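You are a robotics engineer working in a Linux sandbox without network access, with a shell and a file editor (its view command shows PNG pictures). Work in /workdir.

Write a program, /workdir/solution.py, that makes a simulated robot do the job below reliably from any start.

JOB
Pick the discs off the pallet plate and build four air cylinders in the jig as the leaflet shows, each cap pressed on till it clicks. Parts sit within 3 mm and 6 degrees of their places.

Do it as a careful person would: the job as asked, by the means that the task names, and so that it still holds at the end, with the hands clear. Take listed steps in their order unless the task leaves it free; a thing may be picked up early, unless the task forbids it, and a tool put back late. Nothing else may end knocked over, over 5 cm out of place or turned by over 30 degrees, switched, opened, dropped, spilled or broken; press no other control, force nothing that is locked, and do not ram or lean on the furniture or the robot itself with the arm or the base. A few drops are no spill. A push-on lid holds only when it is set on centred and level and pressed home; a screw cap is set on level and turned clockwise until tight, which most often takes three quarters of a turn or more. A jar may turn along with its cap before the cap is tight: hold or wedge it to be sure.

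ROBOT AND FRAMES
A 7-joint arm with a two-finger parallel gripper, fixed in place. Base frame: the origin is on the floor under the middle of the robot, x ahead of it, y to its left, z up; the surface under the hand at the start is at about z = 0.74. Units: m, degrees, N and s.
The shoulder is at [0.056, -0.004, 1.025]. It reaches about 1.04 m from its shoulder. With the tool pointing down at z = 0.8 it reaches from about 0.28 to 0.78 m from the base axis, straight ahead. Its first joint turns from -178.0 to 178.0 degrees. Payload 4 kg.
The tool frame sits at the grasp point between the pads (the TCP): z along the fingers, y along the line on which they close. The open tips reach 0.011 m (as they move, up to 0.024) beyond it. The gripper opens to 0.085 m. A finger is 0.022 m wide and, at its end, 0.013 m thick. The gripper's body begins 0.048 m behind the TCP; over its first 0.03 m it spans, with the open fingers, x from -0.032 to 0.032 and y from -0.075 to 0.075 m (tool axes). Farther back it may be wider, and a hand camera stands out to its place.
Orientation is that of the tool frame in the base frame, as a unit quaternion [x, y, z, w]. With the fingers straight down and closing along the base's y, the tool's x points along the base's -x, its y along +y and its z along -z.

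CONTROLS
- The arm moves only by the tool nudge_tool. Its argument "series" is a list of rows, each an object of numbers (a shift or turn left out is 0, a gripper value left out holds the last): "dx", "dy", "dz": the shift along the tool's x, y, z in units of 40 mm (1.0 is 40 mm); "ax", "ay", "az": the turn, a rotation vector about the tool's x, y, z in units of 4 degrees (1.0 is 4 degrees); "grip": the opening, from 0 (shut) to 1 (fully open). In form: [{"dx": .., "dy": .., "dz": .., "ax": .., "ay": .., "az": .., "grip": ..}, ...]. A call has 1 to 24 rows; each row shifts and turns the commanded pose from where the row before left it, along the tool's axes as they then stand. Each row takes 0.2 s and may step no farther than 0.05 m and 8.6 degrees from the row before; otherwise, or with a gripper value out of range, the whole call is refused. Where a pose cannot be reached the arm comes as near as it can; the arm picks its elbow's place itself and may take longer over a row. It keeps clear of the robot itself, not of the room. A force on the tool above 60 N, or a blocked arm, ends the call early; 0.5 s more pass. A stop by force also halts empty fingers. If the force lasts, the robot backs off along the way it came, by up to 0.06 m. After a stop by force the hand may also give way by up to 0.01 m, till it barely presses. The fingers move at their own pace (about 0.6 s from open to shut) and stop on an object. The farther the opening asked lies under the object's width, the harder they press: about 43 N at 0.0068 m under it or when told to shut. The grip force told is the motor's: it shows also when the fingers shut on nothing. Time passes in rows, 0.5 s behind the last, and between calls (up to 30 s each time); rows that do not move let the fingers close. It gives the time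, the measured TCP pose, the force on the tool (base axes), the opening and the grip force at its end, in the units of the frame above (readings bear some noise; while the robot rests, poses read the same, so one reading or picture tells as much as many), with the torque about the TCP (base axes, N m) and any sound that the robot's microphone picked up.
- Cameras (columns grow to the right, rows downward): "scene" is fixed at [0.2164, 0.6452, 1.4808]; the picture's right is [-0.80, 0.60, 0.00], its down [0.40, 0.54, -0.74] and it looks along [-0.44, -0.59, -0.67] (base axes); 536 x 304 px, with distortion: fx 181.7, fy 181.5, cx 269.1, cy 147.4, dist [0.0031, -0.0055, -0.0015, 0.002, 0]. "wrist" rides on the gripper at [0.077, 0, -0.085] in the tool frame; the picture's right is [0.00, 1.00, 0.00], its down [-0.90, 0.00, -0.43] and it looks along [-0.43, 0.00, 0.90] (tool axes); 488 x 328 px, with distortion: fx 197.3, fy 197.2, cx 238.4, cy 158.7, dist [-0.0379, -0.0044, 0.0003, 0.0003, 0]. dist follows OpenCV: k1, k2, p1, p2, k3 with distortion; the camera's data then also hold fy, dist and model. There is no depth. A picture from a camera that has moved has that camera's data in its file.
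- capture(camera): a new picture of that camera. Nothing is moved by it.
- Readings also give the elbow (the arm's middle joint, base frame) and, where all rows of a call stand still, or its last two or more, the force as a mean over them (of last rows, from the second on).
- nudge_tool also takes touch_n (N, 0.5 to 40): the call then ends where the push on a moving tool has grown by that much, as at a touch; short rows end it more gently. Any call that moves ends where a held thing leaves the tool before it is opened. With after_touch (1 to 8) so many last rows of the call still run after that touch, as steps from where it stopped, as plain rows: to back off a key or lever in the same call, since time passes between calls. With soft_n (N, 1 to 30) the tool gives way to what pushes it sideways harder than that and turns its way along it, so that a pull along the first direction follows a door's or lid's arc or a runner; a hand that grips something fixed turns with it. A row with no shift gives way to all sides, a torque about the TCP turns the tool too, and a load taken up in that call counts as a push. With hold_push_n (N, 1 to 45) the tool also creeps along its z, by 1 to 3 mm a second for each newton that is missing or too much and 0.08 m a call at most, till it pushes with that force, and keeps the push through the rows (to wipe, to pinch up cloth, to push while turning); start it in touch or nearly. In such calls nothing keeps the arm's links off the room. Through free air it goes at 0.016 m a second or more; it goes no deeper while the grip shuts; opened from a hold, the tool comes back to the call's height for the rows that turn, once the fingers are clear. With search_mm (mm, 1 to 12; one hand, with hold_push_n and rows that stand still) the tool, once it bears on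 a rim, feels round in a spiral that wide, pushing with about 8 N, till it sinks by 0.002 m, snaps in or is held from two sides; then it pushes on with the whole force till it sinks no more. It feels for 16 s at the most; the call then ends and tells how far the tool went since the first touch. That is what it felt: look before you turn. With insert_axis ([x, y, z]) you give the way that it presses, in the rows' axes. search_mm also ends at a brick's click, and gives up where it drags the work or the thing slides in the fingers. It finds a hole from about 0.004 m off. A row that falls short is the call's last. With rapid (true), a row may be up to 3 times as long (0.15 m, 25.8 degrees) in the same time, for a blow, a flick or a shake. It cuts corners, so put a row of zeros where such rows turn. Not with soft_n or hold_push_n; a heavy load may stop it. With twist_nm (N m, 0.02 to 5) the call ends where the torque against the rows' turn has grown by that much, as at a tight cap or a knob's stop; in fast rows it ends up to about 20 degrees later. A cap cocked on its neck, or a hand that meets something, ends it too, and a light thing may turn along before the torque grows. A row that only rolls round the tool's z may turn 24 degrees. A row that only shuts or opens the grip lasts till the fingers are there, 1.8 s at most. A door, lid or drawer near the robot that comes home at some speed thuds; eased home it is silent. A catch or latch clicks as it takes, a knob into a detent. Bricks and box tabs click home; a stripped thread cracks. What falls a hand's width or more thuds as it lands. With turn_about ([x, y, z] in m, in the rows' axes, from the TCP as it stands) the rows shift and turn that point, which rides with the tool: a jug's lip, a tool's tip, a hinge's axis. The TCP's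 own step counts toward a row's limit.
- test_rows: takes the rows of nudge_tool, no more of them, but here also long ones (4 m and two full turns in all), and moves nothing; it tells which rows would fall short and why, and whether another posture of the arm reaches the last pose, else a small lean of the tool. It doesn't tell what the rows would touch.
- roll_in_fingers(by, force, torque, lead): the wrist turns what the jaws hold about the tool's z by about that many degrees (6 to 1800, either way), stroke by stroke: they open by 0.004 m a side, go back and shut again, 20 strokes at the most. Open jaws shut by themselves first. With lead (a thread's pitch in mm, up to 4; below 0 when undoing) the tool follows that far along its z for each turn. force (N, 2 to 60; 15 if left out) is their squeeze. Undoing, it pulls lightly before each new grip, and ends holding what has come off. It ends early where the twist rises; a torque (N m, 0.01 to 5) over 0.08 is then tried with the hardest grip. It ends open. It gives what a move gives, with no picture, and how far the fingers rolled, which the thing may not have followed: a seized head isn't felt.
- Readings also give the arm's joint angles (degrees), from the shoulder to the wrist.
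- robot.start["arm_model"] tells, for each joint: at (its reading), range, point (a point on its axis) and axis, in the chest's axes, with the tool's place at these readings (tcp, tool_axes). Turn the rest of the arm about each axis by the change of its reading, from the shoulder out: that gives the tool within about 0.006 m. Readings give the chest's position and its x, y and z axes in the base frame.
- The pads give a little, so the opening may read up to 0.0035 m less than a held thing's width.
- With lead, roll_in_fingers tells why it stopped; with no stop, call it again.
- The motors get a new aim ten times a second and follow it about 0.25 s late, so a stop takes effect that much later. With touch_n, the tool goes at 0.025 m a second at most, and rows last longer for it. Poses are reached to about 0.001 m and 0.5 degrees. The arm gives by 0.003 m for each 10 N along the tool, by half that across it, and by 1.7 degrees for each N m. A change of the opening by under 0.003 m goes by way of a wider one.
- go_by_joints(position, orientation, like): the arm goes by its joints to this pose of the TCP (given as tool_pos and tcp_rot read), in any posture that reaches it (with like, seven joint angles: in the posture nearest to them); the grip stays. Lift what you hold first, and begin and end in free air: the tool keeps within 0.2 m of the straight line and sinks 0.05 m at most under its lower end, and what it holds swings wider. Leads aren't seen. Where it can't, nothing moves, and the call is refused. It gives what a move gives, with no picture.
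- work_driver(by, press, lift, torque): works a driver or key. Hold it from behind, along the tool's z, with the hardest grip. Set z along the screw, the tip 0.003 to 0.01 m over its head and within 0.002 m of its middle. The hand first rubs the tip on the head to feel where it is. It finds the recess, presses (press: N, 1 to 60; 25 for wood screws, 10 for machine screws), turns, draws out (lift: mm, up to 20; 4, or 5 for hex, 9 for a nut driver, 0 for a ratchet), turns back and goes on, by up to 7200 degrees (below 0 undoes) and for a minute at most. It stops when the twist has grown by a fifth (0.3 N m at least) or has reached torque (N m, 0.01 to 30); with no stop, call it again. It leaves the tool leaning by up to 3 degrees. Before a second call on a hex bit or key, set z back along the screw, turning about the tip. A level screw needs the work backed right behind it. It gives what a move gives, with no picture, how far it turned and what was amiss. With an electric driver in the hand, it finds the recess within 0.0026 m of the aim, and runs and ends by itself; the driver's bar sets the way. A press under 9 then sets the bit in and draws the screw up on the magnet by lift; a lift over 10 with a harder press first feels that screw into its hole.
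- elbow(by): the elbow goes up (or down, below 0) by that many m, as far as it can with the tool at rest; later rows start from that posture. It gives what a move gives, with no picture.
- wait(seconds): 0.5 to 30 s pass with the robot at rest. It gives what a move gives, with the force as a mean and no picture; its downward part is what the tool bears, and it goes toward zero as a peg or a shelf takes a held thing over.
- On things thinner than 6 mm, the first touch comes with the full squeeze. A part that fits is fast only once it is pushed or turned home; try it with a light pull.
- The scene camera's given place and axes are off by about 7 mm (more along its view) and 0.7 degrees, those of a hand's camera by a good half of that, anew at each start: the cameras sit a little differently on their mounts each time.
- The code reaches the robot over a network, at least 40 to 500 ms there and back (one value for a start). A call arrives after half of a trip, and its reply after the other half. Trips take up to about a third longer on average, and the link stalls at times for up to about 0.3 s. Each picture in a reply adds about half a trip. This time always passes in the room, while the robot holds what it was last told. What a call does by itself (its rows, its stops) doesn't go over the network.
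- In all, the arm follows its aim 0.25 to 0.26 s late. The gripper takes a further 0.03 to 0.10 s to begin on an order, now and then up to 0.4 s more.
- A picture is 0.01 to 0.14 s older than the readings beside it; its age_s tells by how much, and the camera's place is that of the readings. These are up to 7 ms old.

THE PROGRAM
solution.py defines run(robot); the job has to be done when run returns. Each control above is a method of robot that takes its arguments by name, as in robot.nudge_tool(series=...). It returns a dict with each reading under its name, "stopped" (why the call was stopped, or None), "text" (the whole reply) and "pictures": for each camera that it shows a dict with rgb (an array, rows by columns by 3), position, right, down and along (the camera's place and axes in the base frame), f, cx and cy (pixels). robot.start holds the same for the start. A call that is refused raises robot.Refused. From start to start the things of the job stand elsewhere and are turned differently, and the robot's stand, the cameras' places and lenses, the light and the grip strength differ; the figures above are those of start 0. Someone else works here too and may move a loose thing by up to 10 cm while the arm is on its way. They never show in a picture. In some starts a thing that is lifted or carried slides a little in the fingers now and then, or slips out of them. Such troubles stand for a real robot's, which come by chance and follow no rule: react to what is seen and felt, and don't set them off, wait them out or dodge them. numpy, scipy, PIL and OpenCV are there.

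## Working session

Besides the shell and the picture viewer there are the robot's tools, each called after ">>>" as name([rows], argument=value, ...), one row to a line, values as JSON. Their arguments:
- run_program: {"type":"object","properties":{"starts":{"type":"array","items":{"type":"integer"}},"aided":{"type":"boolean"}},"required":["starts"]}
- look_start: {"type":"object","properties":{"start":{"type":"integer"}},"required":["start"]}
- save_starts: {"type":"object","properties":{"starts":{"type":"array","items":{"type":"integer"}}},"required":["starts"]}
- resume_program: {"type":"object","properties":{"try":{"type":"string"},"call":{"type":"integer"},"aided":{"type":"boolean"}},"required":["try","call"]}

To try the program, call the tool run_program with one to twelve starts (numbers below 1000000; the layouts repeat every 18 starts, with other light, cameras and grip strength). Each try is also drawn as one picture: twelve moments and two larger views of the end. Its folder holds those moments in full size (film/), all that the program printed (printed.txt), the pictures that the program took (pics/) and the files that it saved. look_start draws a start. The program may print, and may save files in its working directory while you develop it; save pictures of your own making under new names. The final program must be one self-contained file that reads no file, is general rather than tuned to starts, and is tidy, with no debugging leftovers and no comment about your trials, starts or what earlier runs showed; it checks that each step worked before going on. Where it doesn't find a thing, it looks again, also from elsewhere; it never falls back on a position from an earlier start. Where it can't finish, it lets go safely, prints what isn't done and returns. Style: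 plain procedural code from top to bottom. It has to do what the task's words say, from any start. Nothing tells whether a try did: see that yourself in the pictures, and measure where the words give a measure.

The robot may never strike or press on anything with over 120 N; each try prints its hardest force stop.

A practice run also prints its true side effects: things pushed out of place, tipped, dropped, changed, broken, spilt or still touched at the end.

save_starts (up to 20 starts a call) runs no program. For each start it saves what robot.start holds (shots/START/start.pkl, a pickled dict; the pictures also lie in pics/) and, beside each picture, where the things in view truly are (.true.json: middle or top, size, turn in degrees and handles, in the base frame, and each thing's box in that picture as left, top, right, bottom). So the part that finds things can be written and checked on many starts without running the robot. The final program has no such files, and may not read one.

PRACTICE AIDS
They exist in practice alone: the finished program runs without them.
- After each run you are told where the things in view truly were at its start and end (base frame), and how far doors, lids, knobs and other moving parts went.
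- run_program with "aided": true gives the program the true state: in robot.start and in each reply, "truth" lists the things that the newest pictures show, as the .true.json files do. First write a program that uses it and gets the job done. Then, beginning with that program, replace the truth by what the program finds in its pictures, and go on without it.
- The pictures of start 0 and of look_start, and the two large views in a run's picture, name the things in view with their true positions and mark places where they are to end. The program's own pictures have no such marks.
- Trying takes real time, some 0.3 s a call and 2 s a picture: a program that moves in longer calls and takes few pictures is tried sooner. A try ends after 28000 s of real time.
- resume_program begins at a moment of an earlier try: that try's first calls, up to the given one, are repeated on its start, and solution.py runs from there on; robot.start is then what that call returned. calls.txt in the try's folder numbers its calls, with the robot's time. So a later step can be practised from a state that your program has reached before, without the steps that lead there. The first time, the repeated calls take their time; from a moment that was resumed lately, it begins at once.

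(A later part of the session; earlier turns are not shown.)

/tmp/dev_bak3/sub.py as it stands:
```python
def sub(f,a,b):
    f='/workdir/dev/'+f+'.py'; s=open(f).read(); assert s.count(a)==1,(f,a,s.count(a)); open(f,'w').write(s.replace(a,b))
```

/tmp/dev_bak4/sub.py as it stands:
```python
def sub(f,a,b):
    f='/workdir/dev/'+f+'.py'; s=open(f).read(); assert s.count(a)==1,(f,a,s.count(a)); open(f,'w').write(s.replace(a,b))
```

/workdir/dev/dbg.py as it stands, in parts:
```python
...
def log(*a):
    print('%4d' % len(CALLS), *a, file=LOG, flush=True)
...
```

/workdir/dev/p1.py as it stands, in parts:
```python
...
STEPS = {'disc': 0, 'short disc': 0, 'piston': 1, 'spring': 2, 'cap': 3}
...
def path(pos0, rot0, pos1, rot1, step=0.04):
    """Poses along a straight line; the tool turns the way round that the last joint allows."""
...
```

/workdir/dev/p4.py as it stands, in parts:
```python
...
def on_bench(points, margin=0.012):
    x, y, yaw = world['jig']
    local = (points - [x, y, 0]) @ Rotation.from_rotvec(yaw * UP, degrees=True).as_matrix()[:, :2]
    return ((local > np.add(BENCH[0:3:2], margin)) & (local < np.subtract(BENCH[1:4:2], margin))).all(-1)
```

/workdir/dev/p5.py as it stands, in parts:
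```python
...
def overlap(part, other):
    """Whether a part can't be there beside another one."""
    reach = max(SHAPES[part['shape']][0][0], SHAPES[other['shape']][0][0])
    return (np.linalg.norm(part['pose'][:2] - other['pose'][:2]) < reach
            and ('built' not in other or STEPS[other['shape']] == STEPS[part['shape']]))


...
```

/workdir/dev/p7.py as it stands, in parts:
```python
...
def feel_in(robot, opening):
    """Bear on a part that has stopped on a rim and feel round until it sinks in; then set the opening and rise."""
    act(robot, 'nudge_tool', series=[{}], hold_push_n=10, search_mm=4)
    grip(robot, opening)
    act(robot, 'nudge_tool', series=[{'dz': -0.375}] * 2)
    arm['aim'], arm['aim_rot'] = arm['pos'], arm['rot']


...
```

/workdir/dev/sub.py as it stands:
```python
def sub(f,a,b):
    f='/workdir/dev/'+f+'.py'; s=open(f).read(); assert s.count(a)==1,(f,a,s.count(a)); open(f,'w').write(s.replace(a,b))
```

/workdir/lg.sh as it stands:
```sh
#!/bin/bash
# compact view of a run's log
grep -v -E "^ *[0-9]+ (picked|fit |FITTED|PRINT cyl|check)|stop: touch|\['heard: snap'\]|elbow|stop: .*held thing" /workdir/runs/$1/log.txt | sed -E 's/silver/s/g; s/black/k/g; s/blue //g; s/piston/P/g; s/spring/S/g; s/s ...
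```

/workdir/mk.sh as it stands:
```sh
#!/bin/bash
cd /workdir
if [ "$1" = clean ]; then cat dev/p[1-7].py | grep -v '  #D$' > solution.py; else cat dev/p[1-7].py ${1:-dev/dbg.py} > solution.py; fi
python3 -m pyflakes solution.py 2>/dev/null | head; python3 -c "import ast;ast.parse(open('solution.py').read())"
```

```bash
cd /workdir && for s in 106 101 108; do echo == $s; ./lg.sh 034_start$s 130 | grep -E "TROUBLE|SEARCH|MISS|SEAT|seated|FEEL|search:|PRESSED" | tr -s ' ' | tr '\n' ';' | cut -c1-1800; echo; done; echo; ./lg.sh 034_start96 200 | sed -n '/grasp . P/,$p' | grep -v "^ *[0-9]* find 3v . P[^|M]*$" | head -50
```

```text
== 106
 78 SEAT DISC [461.7,110.8,795.5]; 78 FEEL IN [461.7,110.8,795.5]; 79 search: [462.1,108.7,789.2] 4.299999999999983; 86 seated -0.1; 102 SEAT DISC [461.9,33.5,793.8]; 102 FEEL IN [461.9,33.5,793.8]; 103 search: [461.7,32.9,788.3] 10.599999999999994; 110 seated 0.2; 127 SEAT DISC [537.9,110.7,796.5]; 127 FEEL IN [537.9,110.7,796.5]; 128 search: [537.1,108.1,790.2] 5.0; 135 seated -0.2; 151 SEAT DISC [538.6,30.2,795.1]; 151 FEEL IN [538.6,30.2,795.1]; 152 search: [537.4,32.9,789.8] 9.800000000000011; 159 seated -0.3; 326 TROUBLE c1,S: the held thing left th [536,-344.4,831.7] 7.3 [-27,50,19,72,-16,61,-96]; 481 PRESSED True 1 [(776.7,10.3),(776.8,11.2)]; 506 FEEL IN [462.3,32.5,820]; 507 search: [465.1,32.6,819.6] 17.199999999999932; 511 FEEL IN [462.2,32.6,820.1]; 512 search: [463.4,35.1,819.8] 17.200000000000045; 526 PRESSED False 1 [(787.2,11.1),(787.1,13.1),(787.1,12.2)]; 531 FEEL IN [462.1,32.4,819.9]; 532 search: [462.3,32.2,819.5] 17.299999999999955; 542 PRESSED True 2 [(775.4,16.2),(776.8,16.7)]; 573 PRESSED True 3 [(777.2,9.3),(777.1,9.6)]; 605 PRESSED True 4 [(777,9.4),(777,11.1)];

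== 101
 77 SEAT DISC [511.2,107.5,793.9]; 77 FEEL IN [511.2,107.5,793.9]; 78 search: [512.7,106.3,789.5] 7.0; 85 seated -0.2; 101 SEAT DISC [510.2,29.2,794.2]; 101 FEEL IN [510.2,29.2,794.2]; 102 search: [511.4,31,788.5] 7.299999999999983; 109 seated 0.2; 126 SEAT DISC [585.7,107.8,794.5]; 126 FEEL IN [585.7,107.8,794.5]; 127 search: [589.6,104.7,791.6] 9.5; 134 seated -0.2; 150 SEAT DISC [585.2,30.4,795]; 150 FEEL IN [585.2,30.4,795]; 151 search: [587.1,30.4,789.2] 3.900000000000034; 158 seated -0.3; 444 PRESSED True 1 [(776.8,9.2),(776.9,10.7)]; 470 FEEL IN [513.1,31.7,818.2]; 471 search: [513.4,31.9,809.1] 17.799999999999955; 479 PRESSED True 2 [(776.9,7.7),(776.9,8.1),(776.8,15.6)]; 511 PRESSED True 3 [(777,10.7),(777.1,9.1)]; 572 PRESSED True 4 [(776.7,9.0),(776.7,9.5)];

== 108
 78 SEAT DISC [462.9,5.9,793.3]; 78 FEEL IN [462.9,5.9,793.3]; 79 search: [461.8,6,787.4] 17.69999999999999; 86 seated 0.0; 102 SEAT DISC [460.1,-65.8,794.5]; 102 FEEL IN [460.1,-65.8,794.5]; 103 search: [462,-69.2,788.6] 15.0; 110 seated 0.2; 127 SEAT DISC [539.4,8.8,795]; 127 FEEL IN [539.4,8.8,795]; 128 search: [537.3,6.4,789.6] 8.300000000000011; 135 seated 0.0; 151 SEAT DISC [537.6,-69.4,795]; 151 FEEL IN [537.6,-69.4,795]; 152 search: [537.4,-67.9,789.1] 17.5; 159 seated 0.0; 518 PRESSED True 1 [(776.5,10.8),(776.7,10.9)]; 552 PRESSED True 2 [(775.6,12.1),(777,15.6)]; 629 PRESSED True 3 [(777.1,9.6),(777.1,11.4)]; 661 PRESSED True 4 [(777.2,9.8),(777,11.9)];


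 182 grasp k P [82,-272,24] L0.51 err[0.5,0.4,0.5] -> cost 0.0 d1 bite 8.0 yaw 90
 206 find 3v cap [95,-35,9] T23 L0.47 | s P [153,-94,16] L0.42
 206 grasp s P [153,-94,16] L0.42 err[-0.2,0.3,0.5] -> cost 0.3 d1 bite 8.0 yaw 112
 228 find 3v s S [-96,-375,6] L0.47
 238 find 3v s S [-3,-310,14] L0.45 | s S [34,-402,6] L0.44 | s S [-98,-375,6] L0.40 MISS P [-183,-470,15] T0
 239 SEARCH BENCH
 285 find 15v cap [95,-36,8] T18 L0.47 | cap [-15,96,13] T40 L0.39 | s P [-80,-224,20] T27 L0.20 | s P [91,-13,14] T94 L0.18 MISS P [-183,-470,15] T0
 298 find 4v s P [91,-13,14] T94 L0.18
 298    tests 1pi* 0.26/0.45 b 2pi* 0.34/0.65 s 3pi 0.06/0.02 b 4pi 0.17/0.02 r
 308 find 3v cap [-95,-228,4] L0.45
 317 find 3v cap [-95,-228,4] L0.44 | k P [-39,-163,24] L0.43 | s S [-3,-309,14] L0.35
 327 find 3v cap [95,-36,9] T22 L0.43
 336 find 3v cap [96,-36,9] T20 L0.42 | cap [-14,95,13] T39 L0.36
 337 SEARCH BENCH
 386 find 15v cap [96,-36,9] T22 L0.44 | cap [-15,96,12] T37 L0.42 | s S [9,91,23] T90 L0.24 MISS P [-183,-470,15] T0
 399 find 4v s S [9,91,23] T90 L0.24
 399    tests 1pi* 0.26/0.44 b 2pi* 0.33/0.63 s 3pi 0.06/0.04 b 4pi 0.16/-0.00 r
 400 SEARCH BENCH
 449 find 15v cap [95,-36,9] T19 L0.45 | cap [-15,96,12] T37 L0.44 | s P [91,-10,13] T99 L0.23 | s P [-75,86,20] T26 L0.17 | k P [7,92,10] T111 L0.14 | s P [200,288,19] T15 L0.12 MISS P [-183,-470,15]
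 463 find 4v s P [91,-10,13] T99 L0.23 | s P [-75,86,20] T26 L0.17 | k P [7,92,10] T111 L0.14
 463    tests 1pi* 0.26/0.46 b 2pi* 0.33/0.64 s 3pi 0.05/0.01 b 4pi 0.17/0.00 r
 473 find 3v cap [-15,96,12] T37 L0.44
 483 find 3v cap [-16,96,14] T43 L0.34
 494 find 3v cap [95,-36,9] T23 L0.44
 503 find 3v cap [96,-36,9] T20 L0.42 | cap [-14,96,14] T45 L0.38
 513 find 3v 
 524 find 3v 
 525 SEARCH BENCH
 576 find 15v cap [96,-36,9] T19 L0.45 | cap [-15,96,14] T42 L0.43 | s S [194,291,9] T30 L0.21 | k P [13,92,13] T99 L0.12 | s P [89,-61,12] T103 L0.11 MISS P [-183,-470,15] T0
 589 find 4v k P [13,92,13] T99 L0.12 | s P [89,-61,12] T103 L0.11
 589    tests 1pi* 0.26/0.45 b 2pi* 0.34/0.63 s 3pi 0.07/0.02 b 4pi 0.16/0.03 r
 600 grasp k P [-38,-163,24] L0.45 err[0.5,-0.8,0.5] -> cost 0.0 d1 bite 8.0 yaw 97
 626 find 4v k P [13,92,13] T99 L0.12 | s P [89,-61,12] T103 L0.11
 626    tests 1pi* 0.27/0.47 b 2pi* 0.34/0.64 s 3pi 0.08/0.01 b 4pi* 0.30/0.46 b
 645 find 3v cap [96,-36,9] T22 L0.40
 655 find 3v cap [96,-36,9] T20 L0.40
 669 find 3v 
 670 SEARCH BENCH
 720 find 15v cap [96,-36,9] T21 L0.46 | cap [-15,97,13] T39 L0.46 | k P [9,97,14] T131 L0.20 MISS P [-183,-470,15] T0
 734 find 4v 
 734    tests 1pi* 0.26/0.45 b 2pi* 0.35/0.64 s 3pi 0.06/0.03 b 4pi* 0.29/0.47 b
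 735 SEARCH BENCH
 782 find 15v cap [95,-37,10] T25 L0.46 | cap [-15,96,13] T39 L0.42 MISS P [-183,-470,15] T0
 798 find 4v cap [95,-37,10] T25 L0.46 | s S [-55,82,8] T82 L0.22 | s P [-52,61,13] T98 L0.19
 798    tests 1pi* 0.26/0.45 b 2pi* 0.33/0.63 s 3pi 0.06/0.02 b 4pi* 0.29/0.47 b
 816 find 4v cap [95,-37,10] T25 L0.46
 816    tests 1pi* 0.26/0.45 b 2pi* 0.33/0.62 s 3pi 0.07/0.01 s 4pi* 0.30/0.47 b
 826 find 3v cap [-15,96,13] T40 L0.36
 827 SEARCH BENCH
 873 find 15v cap [95,-37,10] T23 L0.46 | cap [-15,96,13] T41 L0.39 | s S [12,95,15] T15 L0.19 | s P [198,288,19] T19 L0.18 | s P [84,-2,12] T104 L0.18 | s P [76,-49,16] T86 L0.12 MISS P [-183,-470,15
```

```bash
cd /workdir && cat dev/t29.py | head -20; python3 dev/t29.py 034_start96,238,-183,-470,15 034_start96,285,-183,-470,15
```

```text
import sys; sys.path.insert(0,'dev')
from off import *
import cv2
G=build('p1','p2','p3','p4','p5','p6','p7')
rows=[]
for a in sys.argv[1:]:
    run,c,x,y,z=a.split(',')
    D=open_dump(G,run); J=G['world']['jig']
    it=[d for d in D['dump'] if d['call']==int(c)][0]
    V=load_item(G,it); cen=np.array([J[0]+float(x)/1e3,J[1]+float(y)/1e3,.74+float(z)/1e3])
    V=G['best_views'](V,cen) or V
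    print(c,[(t['name'].split()[1],np.rint((t['centre']-np.r_[J[:2],.74])*1e3).tolist(),t['tilt']) for t in it['truth'] if np.abs(t['centre'][:2]-cen[:2]).max()<0.06])
    rows.append(np.hstack([overlay(G,v,'cap',np.r_[cen,0,0,1],0.04,170,False) for v in (V*3)[:3]]))
if len(rows)%2: rows.append(rows[0]*0)
cv2.imwrite('v/a.png',np.vstack([np.hstack(rows[k:k+2]) for k in range(0,len(rows),2)])[...,::-1])
238 [('piston', [-183.0, -470.0, 15.0], 0)]
285 [('piston', [-183.0, -470.0, 15.0], 0)]
```

View /workdir/v/a.png

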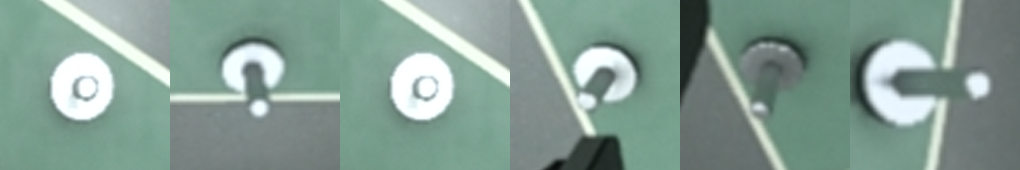

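```bash
cd /workdir && cat > /tmp/e6.py <<'EOF'
import sys
sys.path.insert(0,'dev')
from sub import sub
sub('p4','''* on_bench(points)
''','''* on_bench(points, 0.008)
''')
sub('p4','''def on_bench(points, margin=0.012):''','''def on_bench(points, margin):''')
sub('p5','''            room = on_bench(part['pose'][:3], 0.022) and not any(overlap(part, other) for other in parts)
''','''            margin = 0.006 if part['likeness'] > 0.26 else 0.02
            room = on_bench(part['pose'][:3], margin) and not any(overlap(part, other) for other in parts)
''')
EOF
python3 /tmp/e6.py; (python3 dev/ev.py 034_start96 0-460 | cut -c1-260) & (python3 dev/ev.py 034_start101 0-400 | cut -c1-260 > /tmp/o1; python3 dev/ev.py 031_start100 0-400 | cut -c1-260 >> /tmp/o1) ; wait; echo; cat /tmp/o1; python3 dev/ev.py 034_start96 238-285 v | cut -c1-900
```

```text
60 f 17 sSP[-96,-375,6] T0 L0.47/0.00 e3.0 T0
285 f 15 !sPI[-79,-224,20] T27 L0.20/0.00
298 c 4 !sPI[91,-13,14] T94 L0.18/0.00
386 f 15 !sSP[9,91,23] T90 L0.24/0.00
399 c 4 !sSP[9,91,23] T90 L0.24/0.00
449 f 15 !sPI[91,-10,13] T99 L0.23/0.00

69 f 17 !sSP[-50,-169,6] T0 L0.26/0.00
238 f 3 sSP[-3,-310,14] T0 L0.45/0.00 e1.1 T0 | sSP[34,-402,6] T0 L0.44/0.00 e0.9 T0 | sSP[-98,-375,6] T0 L0.40/0.00 e0.8 T0 | sPI[-182,-470,16] T0 L0.39/0.00 e1.0 T0
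285 f 15 bCA[95,-36,8] T18 L0.47/0.00 e0.6 T24 | bCA[-94,-228,4] T0 L0.47/0.00 e0.9 T0 | bCA[121,-404,4] T0 L0.44/0.00 e0.4 T0 | bCA[-15,96,13] T39 L0.39/0.00 e1.2 T46 | !sSP[190,-228,6] T0 L0.54/0.00 | bPI[-38,-162,24] T0 L0.53/0.00 e0.9 T0 | sPI[-181,-470,16] T0 L0.48/0.00 e1.8 T0 | sSP[-4,-309,14] T0 L0.46/0.00 e0.6 T0 | sSP[-98,-377,6] T0 L0.42/0.00 e1.2 T0 | sSP[34,-403,6] T0 L0.38/0.00 e0.5 T0
```

```bash
cd /workdir && python3 - <<'EOF'
import sys
sys.path.insert(0,'dev')
from sub import sub
sub('dbg','''    if STEPS[p['shape']] in (0, 3) and''','''    if STEPS[p['shape']] in (3,) and''')
sub('dbg','OFFSET = 0.0027','OFFSET = 0.003; NOFEEL = True\n_feel_in = feel_in\ndef feel_in(robot, opening):\n    if NOFEEL and opening < 0.02: return log("NO FEEL")\n    _feel_in(robot, opening)')
sub('dbg','DROPS = (0, 0, 0, 0)','DROPS = (0.08, 0.15, 0.15, 0.15)')
EOF
./mk.sh
```

```text
(no output)
```

>>> run_program(starts=[96,110,112,116,120,121,122,125], aided=true)

```text
start 96: the program ran to its end; ended at 1373 s after 707 calls; force stops 0; side effects: none; picture: runs/035_start96/film.png
truly, at the start (base frame, m): cylinder disc middle [0.559, 0.333, 0.798], turned -90.0 degrees; rod piston middle [0.631, -0.253, 0.763], turned -169.0 degrees; return spring middle [0.546, -0.289, 0.753], turned 127.0 degrees; cylinder disc middle [0.621, 0.207, 0.797], turned -90.0 degrees; rod piston middle [0.703, -0.075, 0.755], turned -83.0 degrees; return spring middle [0.451, -0.356, 0.745], turned 161.0 degrees; cylinder disc middle [0.621, 0.333, 0.798], turned -90.0 degrees; rod piston middle [0.457, -0.416, 0.755], turned 121.0 degrees; cylinder disc middle [0.559, 0.207, 0.798], turned -90.0 degrees; rod piston middle [0.511, -0.142, 0.763],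 turned 90.0 degrees; return spring middle [0.584, -0.383, 0.745], turned -47.0 degrees; cylinder cap middle [0.645, -0.016, 0.749], turned -171.0 degrees; cylinder cap middle [0.535, 0.116, 0.754], turned 74.0 degrees; cylinder cap middle [0.455, -0.208, 0.744], turned -66.0 degrees; cylinder cap middle [0.671, -0.384, 0.744], turned 104.0 degrees; pallet plate middle [0.59, 0.27, 0.767], turned 0.0 degrees
truly, at the end (base frame, m): cylinder disc middle [0.588, -0.017, 0.768], turned -90.0 degrees; rod piston middle [0.512, 0.057, 0.776], turned -166.0 degrees; cylinder disc middle [0.511, -0.018, 0.767], turned -88.0 degrees; rod piston middle [0.511, -0.019, 0.776], turned -88.0 degrees; cylinder disc middle [0.587, 0.059, 0.768], turned -119.0 degrees; rod piston middle [0.587, 0.059, 0.776], turned 173.0 degrees; cylinder disc middle [0.512, 0.057, 0.768], turned -97.0 degrees; rod piston middle [0.588, -0.017, 0.776], turned 84.0 degrees; cylinder cap middle [0.511, -0.018, 0.781], turned 175.0 degrees; cylinder cap middle [0.588, -0.017, 0.781], turned -100.0 degrees; cylinder cap middle [0.512, 0.057, 0.781], turned -56.0 degrees; cylinder cap middle [0.587, 0.059, 0.781], turned 159.0 degrees; pallet plate middle [0.59, 0.27, 0.767], turned 0.0 degrees; leaflet middle [0.842, 0.106, 0.873], turned -88.0 degrees
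All four cylinders are built.

start 110: the program ran to its end; ended at 1781 s after 949 calls; force stops 0; side effects: none; picture: runs/035_start110/film.png
truly, at the start (base frame, m): cylinder disc middle [0.509, 0.383, 0.798], turned -90.0 degrees; rod piston middle [0.722, -0.25, 0.755], turned -56.0 degrees; return spring middle [0.567, -0.128, 0.753], turned 89.0 degrees; cylinder disc middle [0.571, 0.257, 0.797], turned -90.0 degrees; rod piston middle [0.545, -0.184, 0.763], turned -151.0 degrees; return spring middle [0.565, -0.308, 0.747], turned 178.0 degrees; cylinder disc middle [0.571, 0.383, 0.798], turned -90.0 degrees; rod piston middle [0.508, -0.329, 0.755], turned -94.0 degrees; cylinder disc middle [0.509, 0.257, 0.798], turned -90.0 degrees; rod piston middle [0.648, -0.065, 0.755], turned -18.0 degrees; return spring middle [0.456, -0.181, 0.753], turned 32.0 degrees; cylinder cap middle [0.569, -0.056, 0.744], turned -28.0 degrees; cylinder cap middle [0.618, 0.019, 0.744], turned -139.0 degrees; cylinder cap middle [0.627, -0.358, 0.744], turned 94.0 degrees; cylinder cap middle [0.42, -0.245, 0.744], turned -7.0 degrees; pallet plate middle [0.54, 0.32, 0.767], turned 0.0 degrees
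truly, at the end (base frame, m): cylinder disc middle [0.461, 0.107, 0.768], turned -90.0 degrees; rod piston middle [0.538, 0.032, 0.776], turned -1.0 degrees; cylinder disc middle [0.462, 0.033, 0.767], turned -82.0 degrees; rod piston middle [0.539, 0.108, 0.776], turned -151.0 degrees; cylinder disc middle [0.538, 0.108, 0.768], turned -90.0 degrees; rod piston middle [0.462, 0.034, 0.776], turned -58.0 degrees; cylinder disc middle [0.539, 0.032, 0.768], turned -67.0 degrees; rod piston middle [0.461, 0.107, 0.776], turned -18.0 degrees; cylinder cap middle [0.462, 0.033, 0.781], turned -34.0 degrees; cylinder cap middle [0.461, 0.107, 0.781], turned -148.0 degrees; cylinder cap middle [0.538, 0.108, 0.781], turned 152.0 degrees; cylinder cap middle [0.539, 0.032, 0.781], turned -53.0 degrees; pallet plate middle [0.54, 0.321, 0.767], turned 0.0 degrees; leaflet middle [0.804, 0.03, 0.873], turned -90.0 degrees
All four cylinders are built.

start 112: the program ran to its end; ended at 1566 s after 870 calls; force stops 0; side effects: none; picture: runs/035_start112/film.png
truly, at the start (base frame, m): cylinder disc middle [0.509, 0.333, 0.798], turned -90.0 degrees; rod piston middle [0.659, -0.003, 0.755], turned -129.0 degrees; return spring middle [0.459, -0.257, 0.753], turned -79.0 degrees; cylinder disc middle [0.571, 0.207, 0.797], turned -90.0 degrees; rod piston middle [0.646, -0.263, 0.763], turned -155.0 degrees; return spring middle [0.722, -0.211, 0.745], turned 102.0 degrees; cylinder disc middle [0.571, 0.333, 0.798], turned -90.0 degrees; rod piston middle [0.483, -0.361, 0.76], turned -7.0 degrees; return spring middle [0.585, -0.091, 0.745], turned -7.0 degrees; cylinder disc middle [0.509, 0.207, 0.798], turned -90.0 degrees; rod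 piston middle [0.338, -0.143, 0.755], turned 63.0 degrees; return spring middle [0.51, -0.152, 0.753], turned -41.0 degrees; cylinder cap middle [0.402, 0.022, 0.755], turned 144.0 degrees; cylinder cap middle [0.653, -0.069, 0.744], turned -126.0 degrees; cylinder cap middle [0.576, -0.236, 0.752], turned -19.0 degrees; cylinder cap middle [0.707, -0.265, 0.744], turned 178.0 degrees
truly, at the end (base frame, m): cylinder disc middle [0.537, -0.018, 0.768], turned -91.0 degrees; rod piston middle [0.537, -0.017, 0.776], turned -137.0 degrees; cylinder disc middle [0.463, -0.018, 0.767], turned -92.0 degrees; rod piston middle [0.539, 0.057, 0.776], turned -119.0 degrees; cylinder disc middle [0.539, 0.058, 0.768], turned -97.0 degrees; rod piston middle [0.464, -0.017, 0.776], turned -2.0 degrees; cylinder disc middle [0.461, 0.059, 0.768], turned -102.0 degrees; rod piston middle [0.461, 0.059, 0.776], turned 69.0 degrees; cylinder cap middle [0.537, -0.018, 0.781], turned 158.0 degrees; cylinder cap middle [0.539, 0.057, 0.781], turned -152.0 degrees; cylinder cap middle [0.463, -0.018, 0.781], turned -18.0 degrees; cylinder cap middle [0.461, 0.059, 0.781], turned 180.0 degrees; pallet plate middle [0.54, 0.27, 0.767], turned 0.0 degrees; leaflet middle [0.805, 0.03, 0.873], turned -88.0 degrees
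All four cylinders are built.

start 116: the program ran to its end; ended at 2008 s after 916 calls; force stops 0; side effects: none; picture: runs/035_start116/film.png
truly, at the start (base frame, m): cylinder disc middle [0.659, 0.283, 0.798], turned -90.0 degrees; rod piston middle [0.927, -0.375, 0.755], turned -129.0 degrees; return spring middle [0.765, 0.038, 0.745], turned 154.0 degrees; cylinder disc middle [0.721, 0.157, 0.797], turned -90.0 degrees; rod piston middle [0.629, -0.154, 0.755], turned 92.0 degrees; return spring middle [0.834, -0.358, 0.745], turned -10.0 degrees; cylinder disc middle [0.721, 0.283, 0.798], turned -90.0 degrees; rod piston middle [0.734, -0.143, 0.755], turned 7.0 degrees; return spring middle [0.569, -0.192, 0.745], turned -74.0 degrees; cylinder disc middle [0.659, 0.157, 0.798], turned -90.0 degrees; rod piston middle [0.494, -0.039, 0.755], turned -152.0 degrees; cylinder cap middle [0.772, -0.035, 0.744], turned 84.0 degrees; cylinder cap middle [0.729, -0.22, 0.752], turned 172.0 degrees; cylinder cap middle [0.787, 0.032, 0.747], turned 69.0 degrees; cylinder cap middle [0.612, -0.314, 0.752], turned 166.0 degrees; pallet plate middle [0.69, 0.22, 0.767], turned 0.0 degrees
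truly, at the end (base frame, m): cylinder disc middle [0.611, 0.008, 0.768], turned -130.0 degrees; rod piston middle [0.689, -0.069, 0.776], turned -54.0 degrees; cylinder disc middle [0.611, -0.068, 0.767], turned -83.0 degrees; rod piston middle [0.611, -0.068, 0.776], turned 97.0 degrees; cylinder disc middle [0.688, 0.008, 0.768], turned -97.0 degrees; rod piston middle [0.687, 0.008, 0.776], turned 36.0 degrees; cylinder disc middle [0.689, -0.069, 0.768], turned -91.0 degrees; rod piston middle [0.611, 0.008, 0.776], turned -151.0 degrees; cylinder cap middle [0.688, 0.008, 0.781], turned 54.0 degrees; cylinder cap middle [0.611, 0.008, 0.781], turned 172.0 degrees; cylinder cap middle [0.689, -0.069, 0.781], turned 58.0 degrees; cylinder cap middle [0.611, -0.068, 0.781], turned -99.0 degrees; pallet plate middle [0.69, 0.22, 0.767], turned 0.0 degrees; leaflet middle [0.948, 0.053, 0.873], turned -90.0 degrees
All four cylinders are built.

start 120: the program ran to its end; ended at 2145 s after 1112 calls; force stops 0; side effects: none; picture: runs/035_start120/film.png
truly, at the start (base frame, m): cylinder disc middle [0.609, 0.333, 0.798], turned -90.0 degrees; rod piston middle [0.899, -0.26, 0.755], turned 93.0 degrees; return spring middle [0.739, 0.099, 0.745], turned 64.0 degrees; cylinder disc middle [0.671, 0.207, 0.797], turned -90.0 degrees; rod piston middle [0.545, -0.323, 0.76], turned -17.0 degrees; cylinder disc middle [0.671, 0.333, 0.798], turned -90.0 degrees; rod piston middle [0.613, -0.225, 0.763], turned 145.0 degrees; return spring middle [0.67, -0.165, 0.753], turned -14.0 degrees; cylinder disc middle [0.609, 0.207, 0.798], turned -90.0 degrees; rod piston middle [0.594, -0.111, 0.755], turned -142.0 degrees; return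 spring middle [0.728, -0.12, 0.747], turned 179.0 degrees; cylinder cap middle [0.766, -0.058, 0.744], turned -117.0 degrees; cylinder cap middle [0.54, -0.172, 0.746], turned -56.0 degrees; cylinder cap middle [0.784, -0.376, 0.744], turned -146.0 degrees; cylinder cap middle [0.52, -0.251, 0.744], turned -131.0 degrees; pallet plate middle [0.64, 0.27, 0.767], turned 0.0 degrees
truly, at the end (base frame, m): cylinder disc middle [0.639, -0.018, 0.768], turned -91.0 degrees; rod piston middle [0.639, -0.017, 0.776], turned 115.0 degrees; cylinder disc middle [0.563, -0.018, 0.767], turned -93.0 degrees; rod piston middle [0.638, 0.056, 0.776], turned 59.0 degrees; cylinder disc middle [0.638, 0.057, 0.768], turned -95.0 degrees; rod piston middle [0.563, -0.019, 0.776], turned 129.0 degrees; cylinder disc middle [0.561, 0.059, 0.768], turned -105.0 degrees; rod piston middle [0.561, 0.058, 0.776], turned -150.0 degrees; cylinder cap middle [0.561, 0.059, 0.781], turned -66.0 degrees; cylinder cap middle [0.563, -0.018, 0.779], turned -88.0 degrees; cylinder cap middle [0.639, -0.018, 0.781], turned -57.0 degrees; cylinder cap middle [0.638, 0.057, 0.781], turned -119.0 degrees; pallet plate middle [0.641, 0.27, 0.767], turned 0.0 degrees; leaflet middle [0.911, 0.023, 0.873], turned -90.0 degrees
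All four cylinders are built.

start 121: the program ran to its end; ended at 1472 s after 851 calls; force stops 0; side effects: none; picture: runs/035_start121/film.png
truly, at the start (base frame, m): cylinder disc middle [0.609, 0.383, 0.798], turned -90.0 degrees; rod piston middle [0.733, 0.058, 0.755], turned -91.0 degrees; cylinder disc middle [0.671, 0.257, 0.797], turned -90.0 degrees; rod piston middle [0.46, -0.264, 0.755], turned 39.0 degrees; return spring middle [0.741, 0.099, 0.745], turned -25.0 degrees; cylinder disc middle [0.671, 0.383, 0.798], turned -90.0 degrees; rod piston middle [0.641, -0.14, 0.763], turned 180.0 degrees; cylinder disc middle [0.609, 0.257, 0.798], turned -90.0 degrees; rod piston middle [0.701, -0.053, 0.755], turned 147.0 degrees; return spring middle [0.708, -0.361, 0.745], turned 32.0 degrees; cylinder cap middle [0.764, 0.159, 0.744], turned -129.0 degrees; cylinder cap middle [0.512, -0.021, 0.754], turned 147.0 degrees; cylinder cap middle [0.8, -0.257, 0.744], turned 95.0 degrees; cylinder cap middle [0.636, -0.221, 0.753], turned -64.0 degrees; pallet plate middle [0.64, 0.32, 0.767], turned 0.0 degrees; leaflet middle [0.914, 0.07, 0.873], turned -90.0 degrees
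truly, at the end (base frame, m): cylinder disc middle [0.561, 0.108, 0.768], turned -90.0 degrees; rod piston middle [0.638, 0.033, 0.776], turned -107.0 degrees; cylinder disc middle [0.562, 0.033, 0.767], turned -120.0 degrees; rod piston middle [0.561, 0.032, 0.776], turned 77.0 degrees; cylinder disc middle [0.637, 0.108, 0.768], turned -90.0 degrees; rod piston middle [0.637, 0.108, 0.776], turned 175.0 degrees; cylinder disc middle [0.638, 0.032, 0.768], turned -90.0 degrees; rod piston middle [0.561, 0.108, 0.776], turned 146.0 degrees; cylinder cap middle [0.637, 0.108, 0.781], turned -108.0 degrees; cylinder cap middle [0.638, 0.032, 0.781], turned 166.0 degrees; cylinder cap middle [0.562, 0.033, 0.781], turned 36.0 degrees; cylinder cap middle [0.561, 0.108, 0.781], turned -56.0 degrees; pallet plate middle [0.64, 0.32, 0.767], turned 0.0 degrees; leaflet middle [0.914, 0.07, 0.873], turned -90.0 degrees
All four cylinders are built.

start 122: the program ran to its end; ended at 1889 s after 803 calls; force stops 0; side effects: none; picture: runs/035_start122/film.png
truly, at the start (base frame, m): cylinder disc middle [0.609, 0.333, 0.798], turned -90.0 degrees; rod piston middle [0.8, -0.177, 0.755], turned 92.0 degrees; return spring middle [0.757, 0.056, 0.745], turned 145.0 degrees; cylinder disc middle [0.671, 0.207, 0.797], turned -90.0 degrees; rod piston middle [0.747, -0.081, 0.755], turned -47.0 degrees; return spring middle [0.71, 0.057, 0.745], turned 160.0 degrees; cylinder disc middle [0.671, 0.333, 0.798], turned -90.0 degrees; rod piston middle [0.649, -0.388, 0.755], turned -162.0 degrees; return spring middle [0.636, -0.183, 0.753], turned -127.0 degrees; cylinder disc middle [0.609, 0.207, 0.798], turned -90.0 degrees; rod piston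 middle [0.864, -0.199, 0.755], turned 107.0 degrees; cylinder cap middle [0.575, -0.102, 0.744], turned 36.0 degrees; cylinder cap middle [0.75, -0.363, 0.748], turned -80.0 degrees; cylinder cap middle [0.658, -0.24, 0.752], turned 90.0 degrees; cylinder cap middle [0.64, -0.016, 0.761], turned -122.0 degrees
truly, at the end (base frame, m): cylinder disc middle [0.638, -0.018, 0.768], turned -82.0 degrees; rod piston middle [0.563, 0.058, 0.776], turned 100.0 degrees; cylinder disc middle [0.562, -0.018, 0.767], turned -91.0 degrees; rod piston middle [0.637, 0.056, 0.776], turned -47.0 degrees; cylinder disc middle [0.637, 0.057, 0.768], turned -97.0 degrees; rod piston middle [0.561, -0.018, 0.776], turned -169.0 degrees; cylinder disc middle [0.563, 0.058, 0.768], turned -105.0 degrees; rod piston middle [0.637, -0.018, 0.776], turned -171.0 degrees; cylinder cap middle [0.562, -0.018, 0.781], turned 30.0 degrees; cylinder cap middle [0.564, 0.058, 0.781], turned -113.0 degrees; cylinder cap middle [0.638, -0.018, 0.781], turned 3.0 degrees; cylinder cap middle [0.637, 0.057, 0.781], turned -157.0 degrees; pallet plate middle [0.64, 0.269, 0.767], turned 0.0 degrees; leaflet middle [0.899, 0.094, 0.873], turned -92.0 degrees
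All four cylinders are built.

start 125: the program ran to its end; ended at 1625 s after 831 calls; force stops 0; side effects: none; picture: runs/035_start125/film.png
truly, at the start (base frame, m): cylinder disc middle [0.609, 0.233, 0.798], turned -90.0 degrees; rod piston middle [0.462, -0.293, 0.755], turned 92.0 degrees; return spring middle [0.662, -0.272, 0.753], turned -139.0 degrees; cylinder disc middle [0.671, 0.107, 0.797], turned -90.0 degrees; rod piston middle [0.63, -0.465, 0.755], turned 15.0 degrees; return spring middle [0.548, -0.472, 0.745], turned -107.0 degrees; cylinder disc middle [0.671, 0.233, 0.798], turned -90.0 degrees; rod piston middle [0.467, -0.143, 0.755], turned -76.0 degrees; return spring middle [0.762, -0.157, 0.745], turned -38.0 degrees; cylinder disc middle [0.609, 0.107, 0.798], turned -90.0 degrees; rod piston middle [0.709, -0.216, 0.755], turned 128.0 degrees; cylinder cap middle [0.54, -0.414, 0.746], turned -48.0 degrees; cylinder cap middle [0.748, 0.002, 0.744], turned 37.0 degrees; cylinder cap middle [0.63, -0.351, 0.752], turned -37.0 degrees; cylinder cap middle [0.604, -0.277, 0.752], turned 82.0 degrees; pallet plate middle [0.64, 0.17, 0.767], turned 0.0 degrees
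truly, at the end (base frame, m): cylinder disc middle [0.563, -0.042, 0.768], turned -87.0 degrees; rod piston middle [0.563, -0.041, 0.776], turned 91.0 degrees; cylinder disc middle [0.561, -0.119, 0.767], turned -120.0 degrees; rod piston middle [0.638, -0.042, 0.776], turned -3.0 degrees; cylinder disc middle [0.638, -0.042, 0.768], turned -89.0 degrees; rod piston middle [0.561, -0.12, 0.776], turned -74.0 degrees; cylinder disc middle [0.639, -0.118, 0.768], turned -95.0 degrees; rod piston middle [0.639, -0.118, 0.776], turned 142.0 degrees; cylinder cap middle [0.638, -0.042, 0.781], turned -49.0 degrees; cylinder cap middle [0.639, -0.118, 0.781], turned 47.0 degrees; cylinder cap middle [0.561, -0.119, 0.781], turned -31.0 degrees; cylinder cap middle [0.563, -0.042, 0.781], turned 78.0 degrees; pallet plate middle [0.64, 0.17, 0.767], turned 0.0 degrees; leaflet middle [0.903, -0.055, 0.873], turned -87.0 degrees
All four cylinders are built.
```

```bash
cd /workdir && ls && cat mk.sh && wc -l dev/p*.py && ./mk.sh clean && wc -l solution.py && python -m pyflakes solution.py; awk 'length>120' solution.py | head; grep -n -i "dbg\|debug\|#D" solution.py | head
```

```text
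dev
lg.sh
mk.sh
pics
runs
shots
solution.py
start0
v
#!/bin/bash
cd /workdir
if [ "$1" = clean ]; then cat dev/p[1-7].py | grep -v '  #D$' > solution.py; else cat dev/p[1-7].py ${1:-dev/dbg.py} > solution.py; fi
python3 -m pyflakes solution.py 2>/dev/null | head; python3 -c "import ast;ast.parse(open('solution.py').read())"
  255 dev/p1.py
  228 dev/p2.py
  135 dev/p3.py
  195 dev/p4.py
  218 dev/p5.py
  237 dev/p6.py
  299 dev/p7.py
 1567 total
1562 solution.py
python3.13: No module named pyflakes
```

```bash
cd /workdir && cp -r dev /tmp/dev_bak5; for s in 96 110 112 116 120 121 122 125; do echo == $s; ./lg.sh 035_start$s 150 | grep -E "TROUBLE|SEARCH|PRESSED False" | head -12; done
```

```text
== 96
 459 PRESSED False 1 [(787.4,8.1),(787.4,11.0),(787.4,11.8)]
 478 PRESSED False 1 [(787.3,10.1),(787.3,11.0),(787.3,12.2)]
 588 TROUBLE c3,cap: the held thing left the t [562,-188.3,828.1] 32.7 [-4,45,29,86,-25,55,-88]
== 110
  75 TROUBLE c1,D: LEFT (injected) [460.4,107.5,844] 33.0 [-7,34,-31,108,25,44,82]
 133 TROUBLE c2,D: LEFT (inject [461.3,32.7,831.5] 32.7 [-16,34,-30,111,26,41,91]
 365 TROUBLE c2,P: LEFT (injected) [461.2,30.5,843.3] 1.1 [13,29,12,112,-9,40,-100]
 679 PRESSED False 0 [(787,10.5),(786.9,12.3),(787.1,12.2)]
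 697 PRESSED False 0 [(787.3,9.5),(787.2,11.8),(787,12.3)]
 702 TROUBLE c1,cap: the fingers did not close on the part [462,106.8,810.9] 53.9 [15,34,0,111,-0,36,16]
 797 PRESSED False 1 [(787.6,9.9),(787.2,11.9),(787.2,12.4)]
 816 PRESSED False 1 [(787.2,11.2),(787.3,13.1),(787.2,13.3)]
== 112
 107 SEARCH BENCH
 493 PRESSED False 0 [(787.3,10.7),(787.1,13.2),(787,13.6)]
 511 PRESSED False 0 [(787,11.4),(787.1,11.7),(787.1,13.5)]
 516 TROUBLE c1,cap: the fingers did not close on the part [463,56.3,811.1] 53.9 [-7,35,-21,112,20,37,78]
 575 TROUBLE c2,cap: LEFT (injected) [464.9,-14.6,833.5] 31.8 [15,31,25,112,-20,41,-69]
 769 PRESSED False 3 [(787.1,8.7),(787.1,10.8),(787,13.1)]
 787 PRESSED False 3 [(787.3,8.5),(787.3,10.5),(787,12.5)]
 792 TROUBLE c4,cap: the fingers did not close on the part [538.9,-17.9,810.6] 54.7 [6,40,13,98,-12,44,-76]
== 116
 305 TROUBLE c4,P: the held thing left th [615.2,-242,841.3] 1.7 [-16,51,17,67,-15,64,-101]
 590 PRESSED False 1 [(787.6,9.5),(787.4,9.2),(787.2,9.7)]
 609 PRESSED False 1 [(787.5,7.3),(787.2,7.9),(787.4,8.5)]
 614 TROUBLE c2,cap: the fingers did not close on the part [611,-68.1,811.9] 54.6 [-18,48,-19,80,17,54,70]
 638 TROUBLE c2,cap: the held thing left the t [542.6,174.9,831.5] 32.9 [3,49,-2,80,-28,67,-50]
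 841 PRESSED False 3 [(787.4,6.6),(787.4,8.4),(787,8.5)]
 859 PRESSED False 3 [(787.4,7.8),(787.5,8.3),(787.5,8.7)]
 864 TROUBLE c4,cap: the fingers did not close on the part [687,-69.3,811.5] 53.5 [4,57,24,61,-22,66,-71]
== 120
  93 TROUBLE c1,D: the D did not go in [564.1,58,796.8] 40.0 [22,45,26,94,-25,47,-31]
 141 TROUBLE c1,D: the D did not go in [566.3,58.2,797.8] 39.6 [0,44,-10,92,10,45,30]
 261 SEARCH BENCH
 465 TROUBLE c1,P: LEFT (injected) [559.2,58.5,840.8] 1.6 [20,40,21,92,-17,51,-98]
 545 TROUBLE c2,P: LEFT (injected) [561.8,-17.1,840.7] 2.4 [-20,42,-30,91,25,53,72]
 917 PRESSED False 1 [(787.2,10.7),(787.3,10.4),(787.2,12.8)]
 936 PRESSED False 1 [(787.3,7.2),(787.3,10.5),(787.3,11.5)]
 966 TROUBLE c2,cap: LEFT (injected) [563.7,-17.2,832.1] 32.0 [-22,44,-33,91,28,53,69]
== 121
 247 TROUBLE c3,P: LEFT (injected) [640.7,-109.4,839.1] 3.2 [-23,52,-27,69,23,64,94]
 435 TROUBLE c3,S: LEFT (injected) [591.3,-171.3,831.5] 7.8 [-35,50,-32,79,28,59,73]
 741 PRESSED False 2 [(787.5,7.0),(787.6,8.1),(787.5,9.0)]
 759 PRESSED False 2 [(787.6,7.6),(787.5,9.2),(787.4,9.8)]
 764 TROUBLE c3,cap: the fingers did not close on the part [637.6,108.1,810.9] 54.3 [14,50,6,73,-6,57,-22]
== 122
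 141 TROUBLE c4,D: the fingers did not close on the part [641.8,-10.5,788.1] 54.0 [34,69,42,62,-1,70,-108]
 169 TROUBLE c4,D: the fingers did not close on the part [638.9,-10.4,786.6] 53.9 [39,61,38,83,11,44,-101]
 201 TROUBLE c4,D: the held thing left the  [476.1,-150.8,787.4] 35.9 [-55,55,-6,102,-52,60,153]
 472 TROUBLE c3,S: LEFT (injected) [672.7,56.3,831.1] 7.1 [9,53,8,64,-7,64,-20]
 671 TROUBLE c3,cap: LEFT (injected) [637,51.6,832.8] 32.9 [18,49,25,75,-22,61,-95]
== 125
  80 TROUBLE c1,D: LEFT (injected) [562.3,-43.3,841.4] 33.0 [-10,39,-8,91,6,50,104]
 319 TROUBLE c3,P: LEFT (injected) [624.9,-76.6,842.2] 1.8 [2,47,19,76,-16,60,-104]
 478 TROUBLE c2,S: LEFT (injected) [614.9,-196.8,832] 6.3 [-6,51,27,72,-23,62,-13]
 656 PRESSED False 0 [(787.4,8.3),(787.3,10.5),(787.1,10.3)]
 674 PRESSED False 0 [(787.3,11.1),(787,13.8),(787.2,12.2)]
 679 TROUBLE c1,cap: the fingers did not close on the part [563.2,-41.5,809.9] 53.9 [-13,43,-14,92,14,47,69]
```

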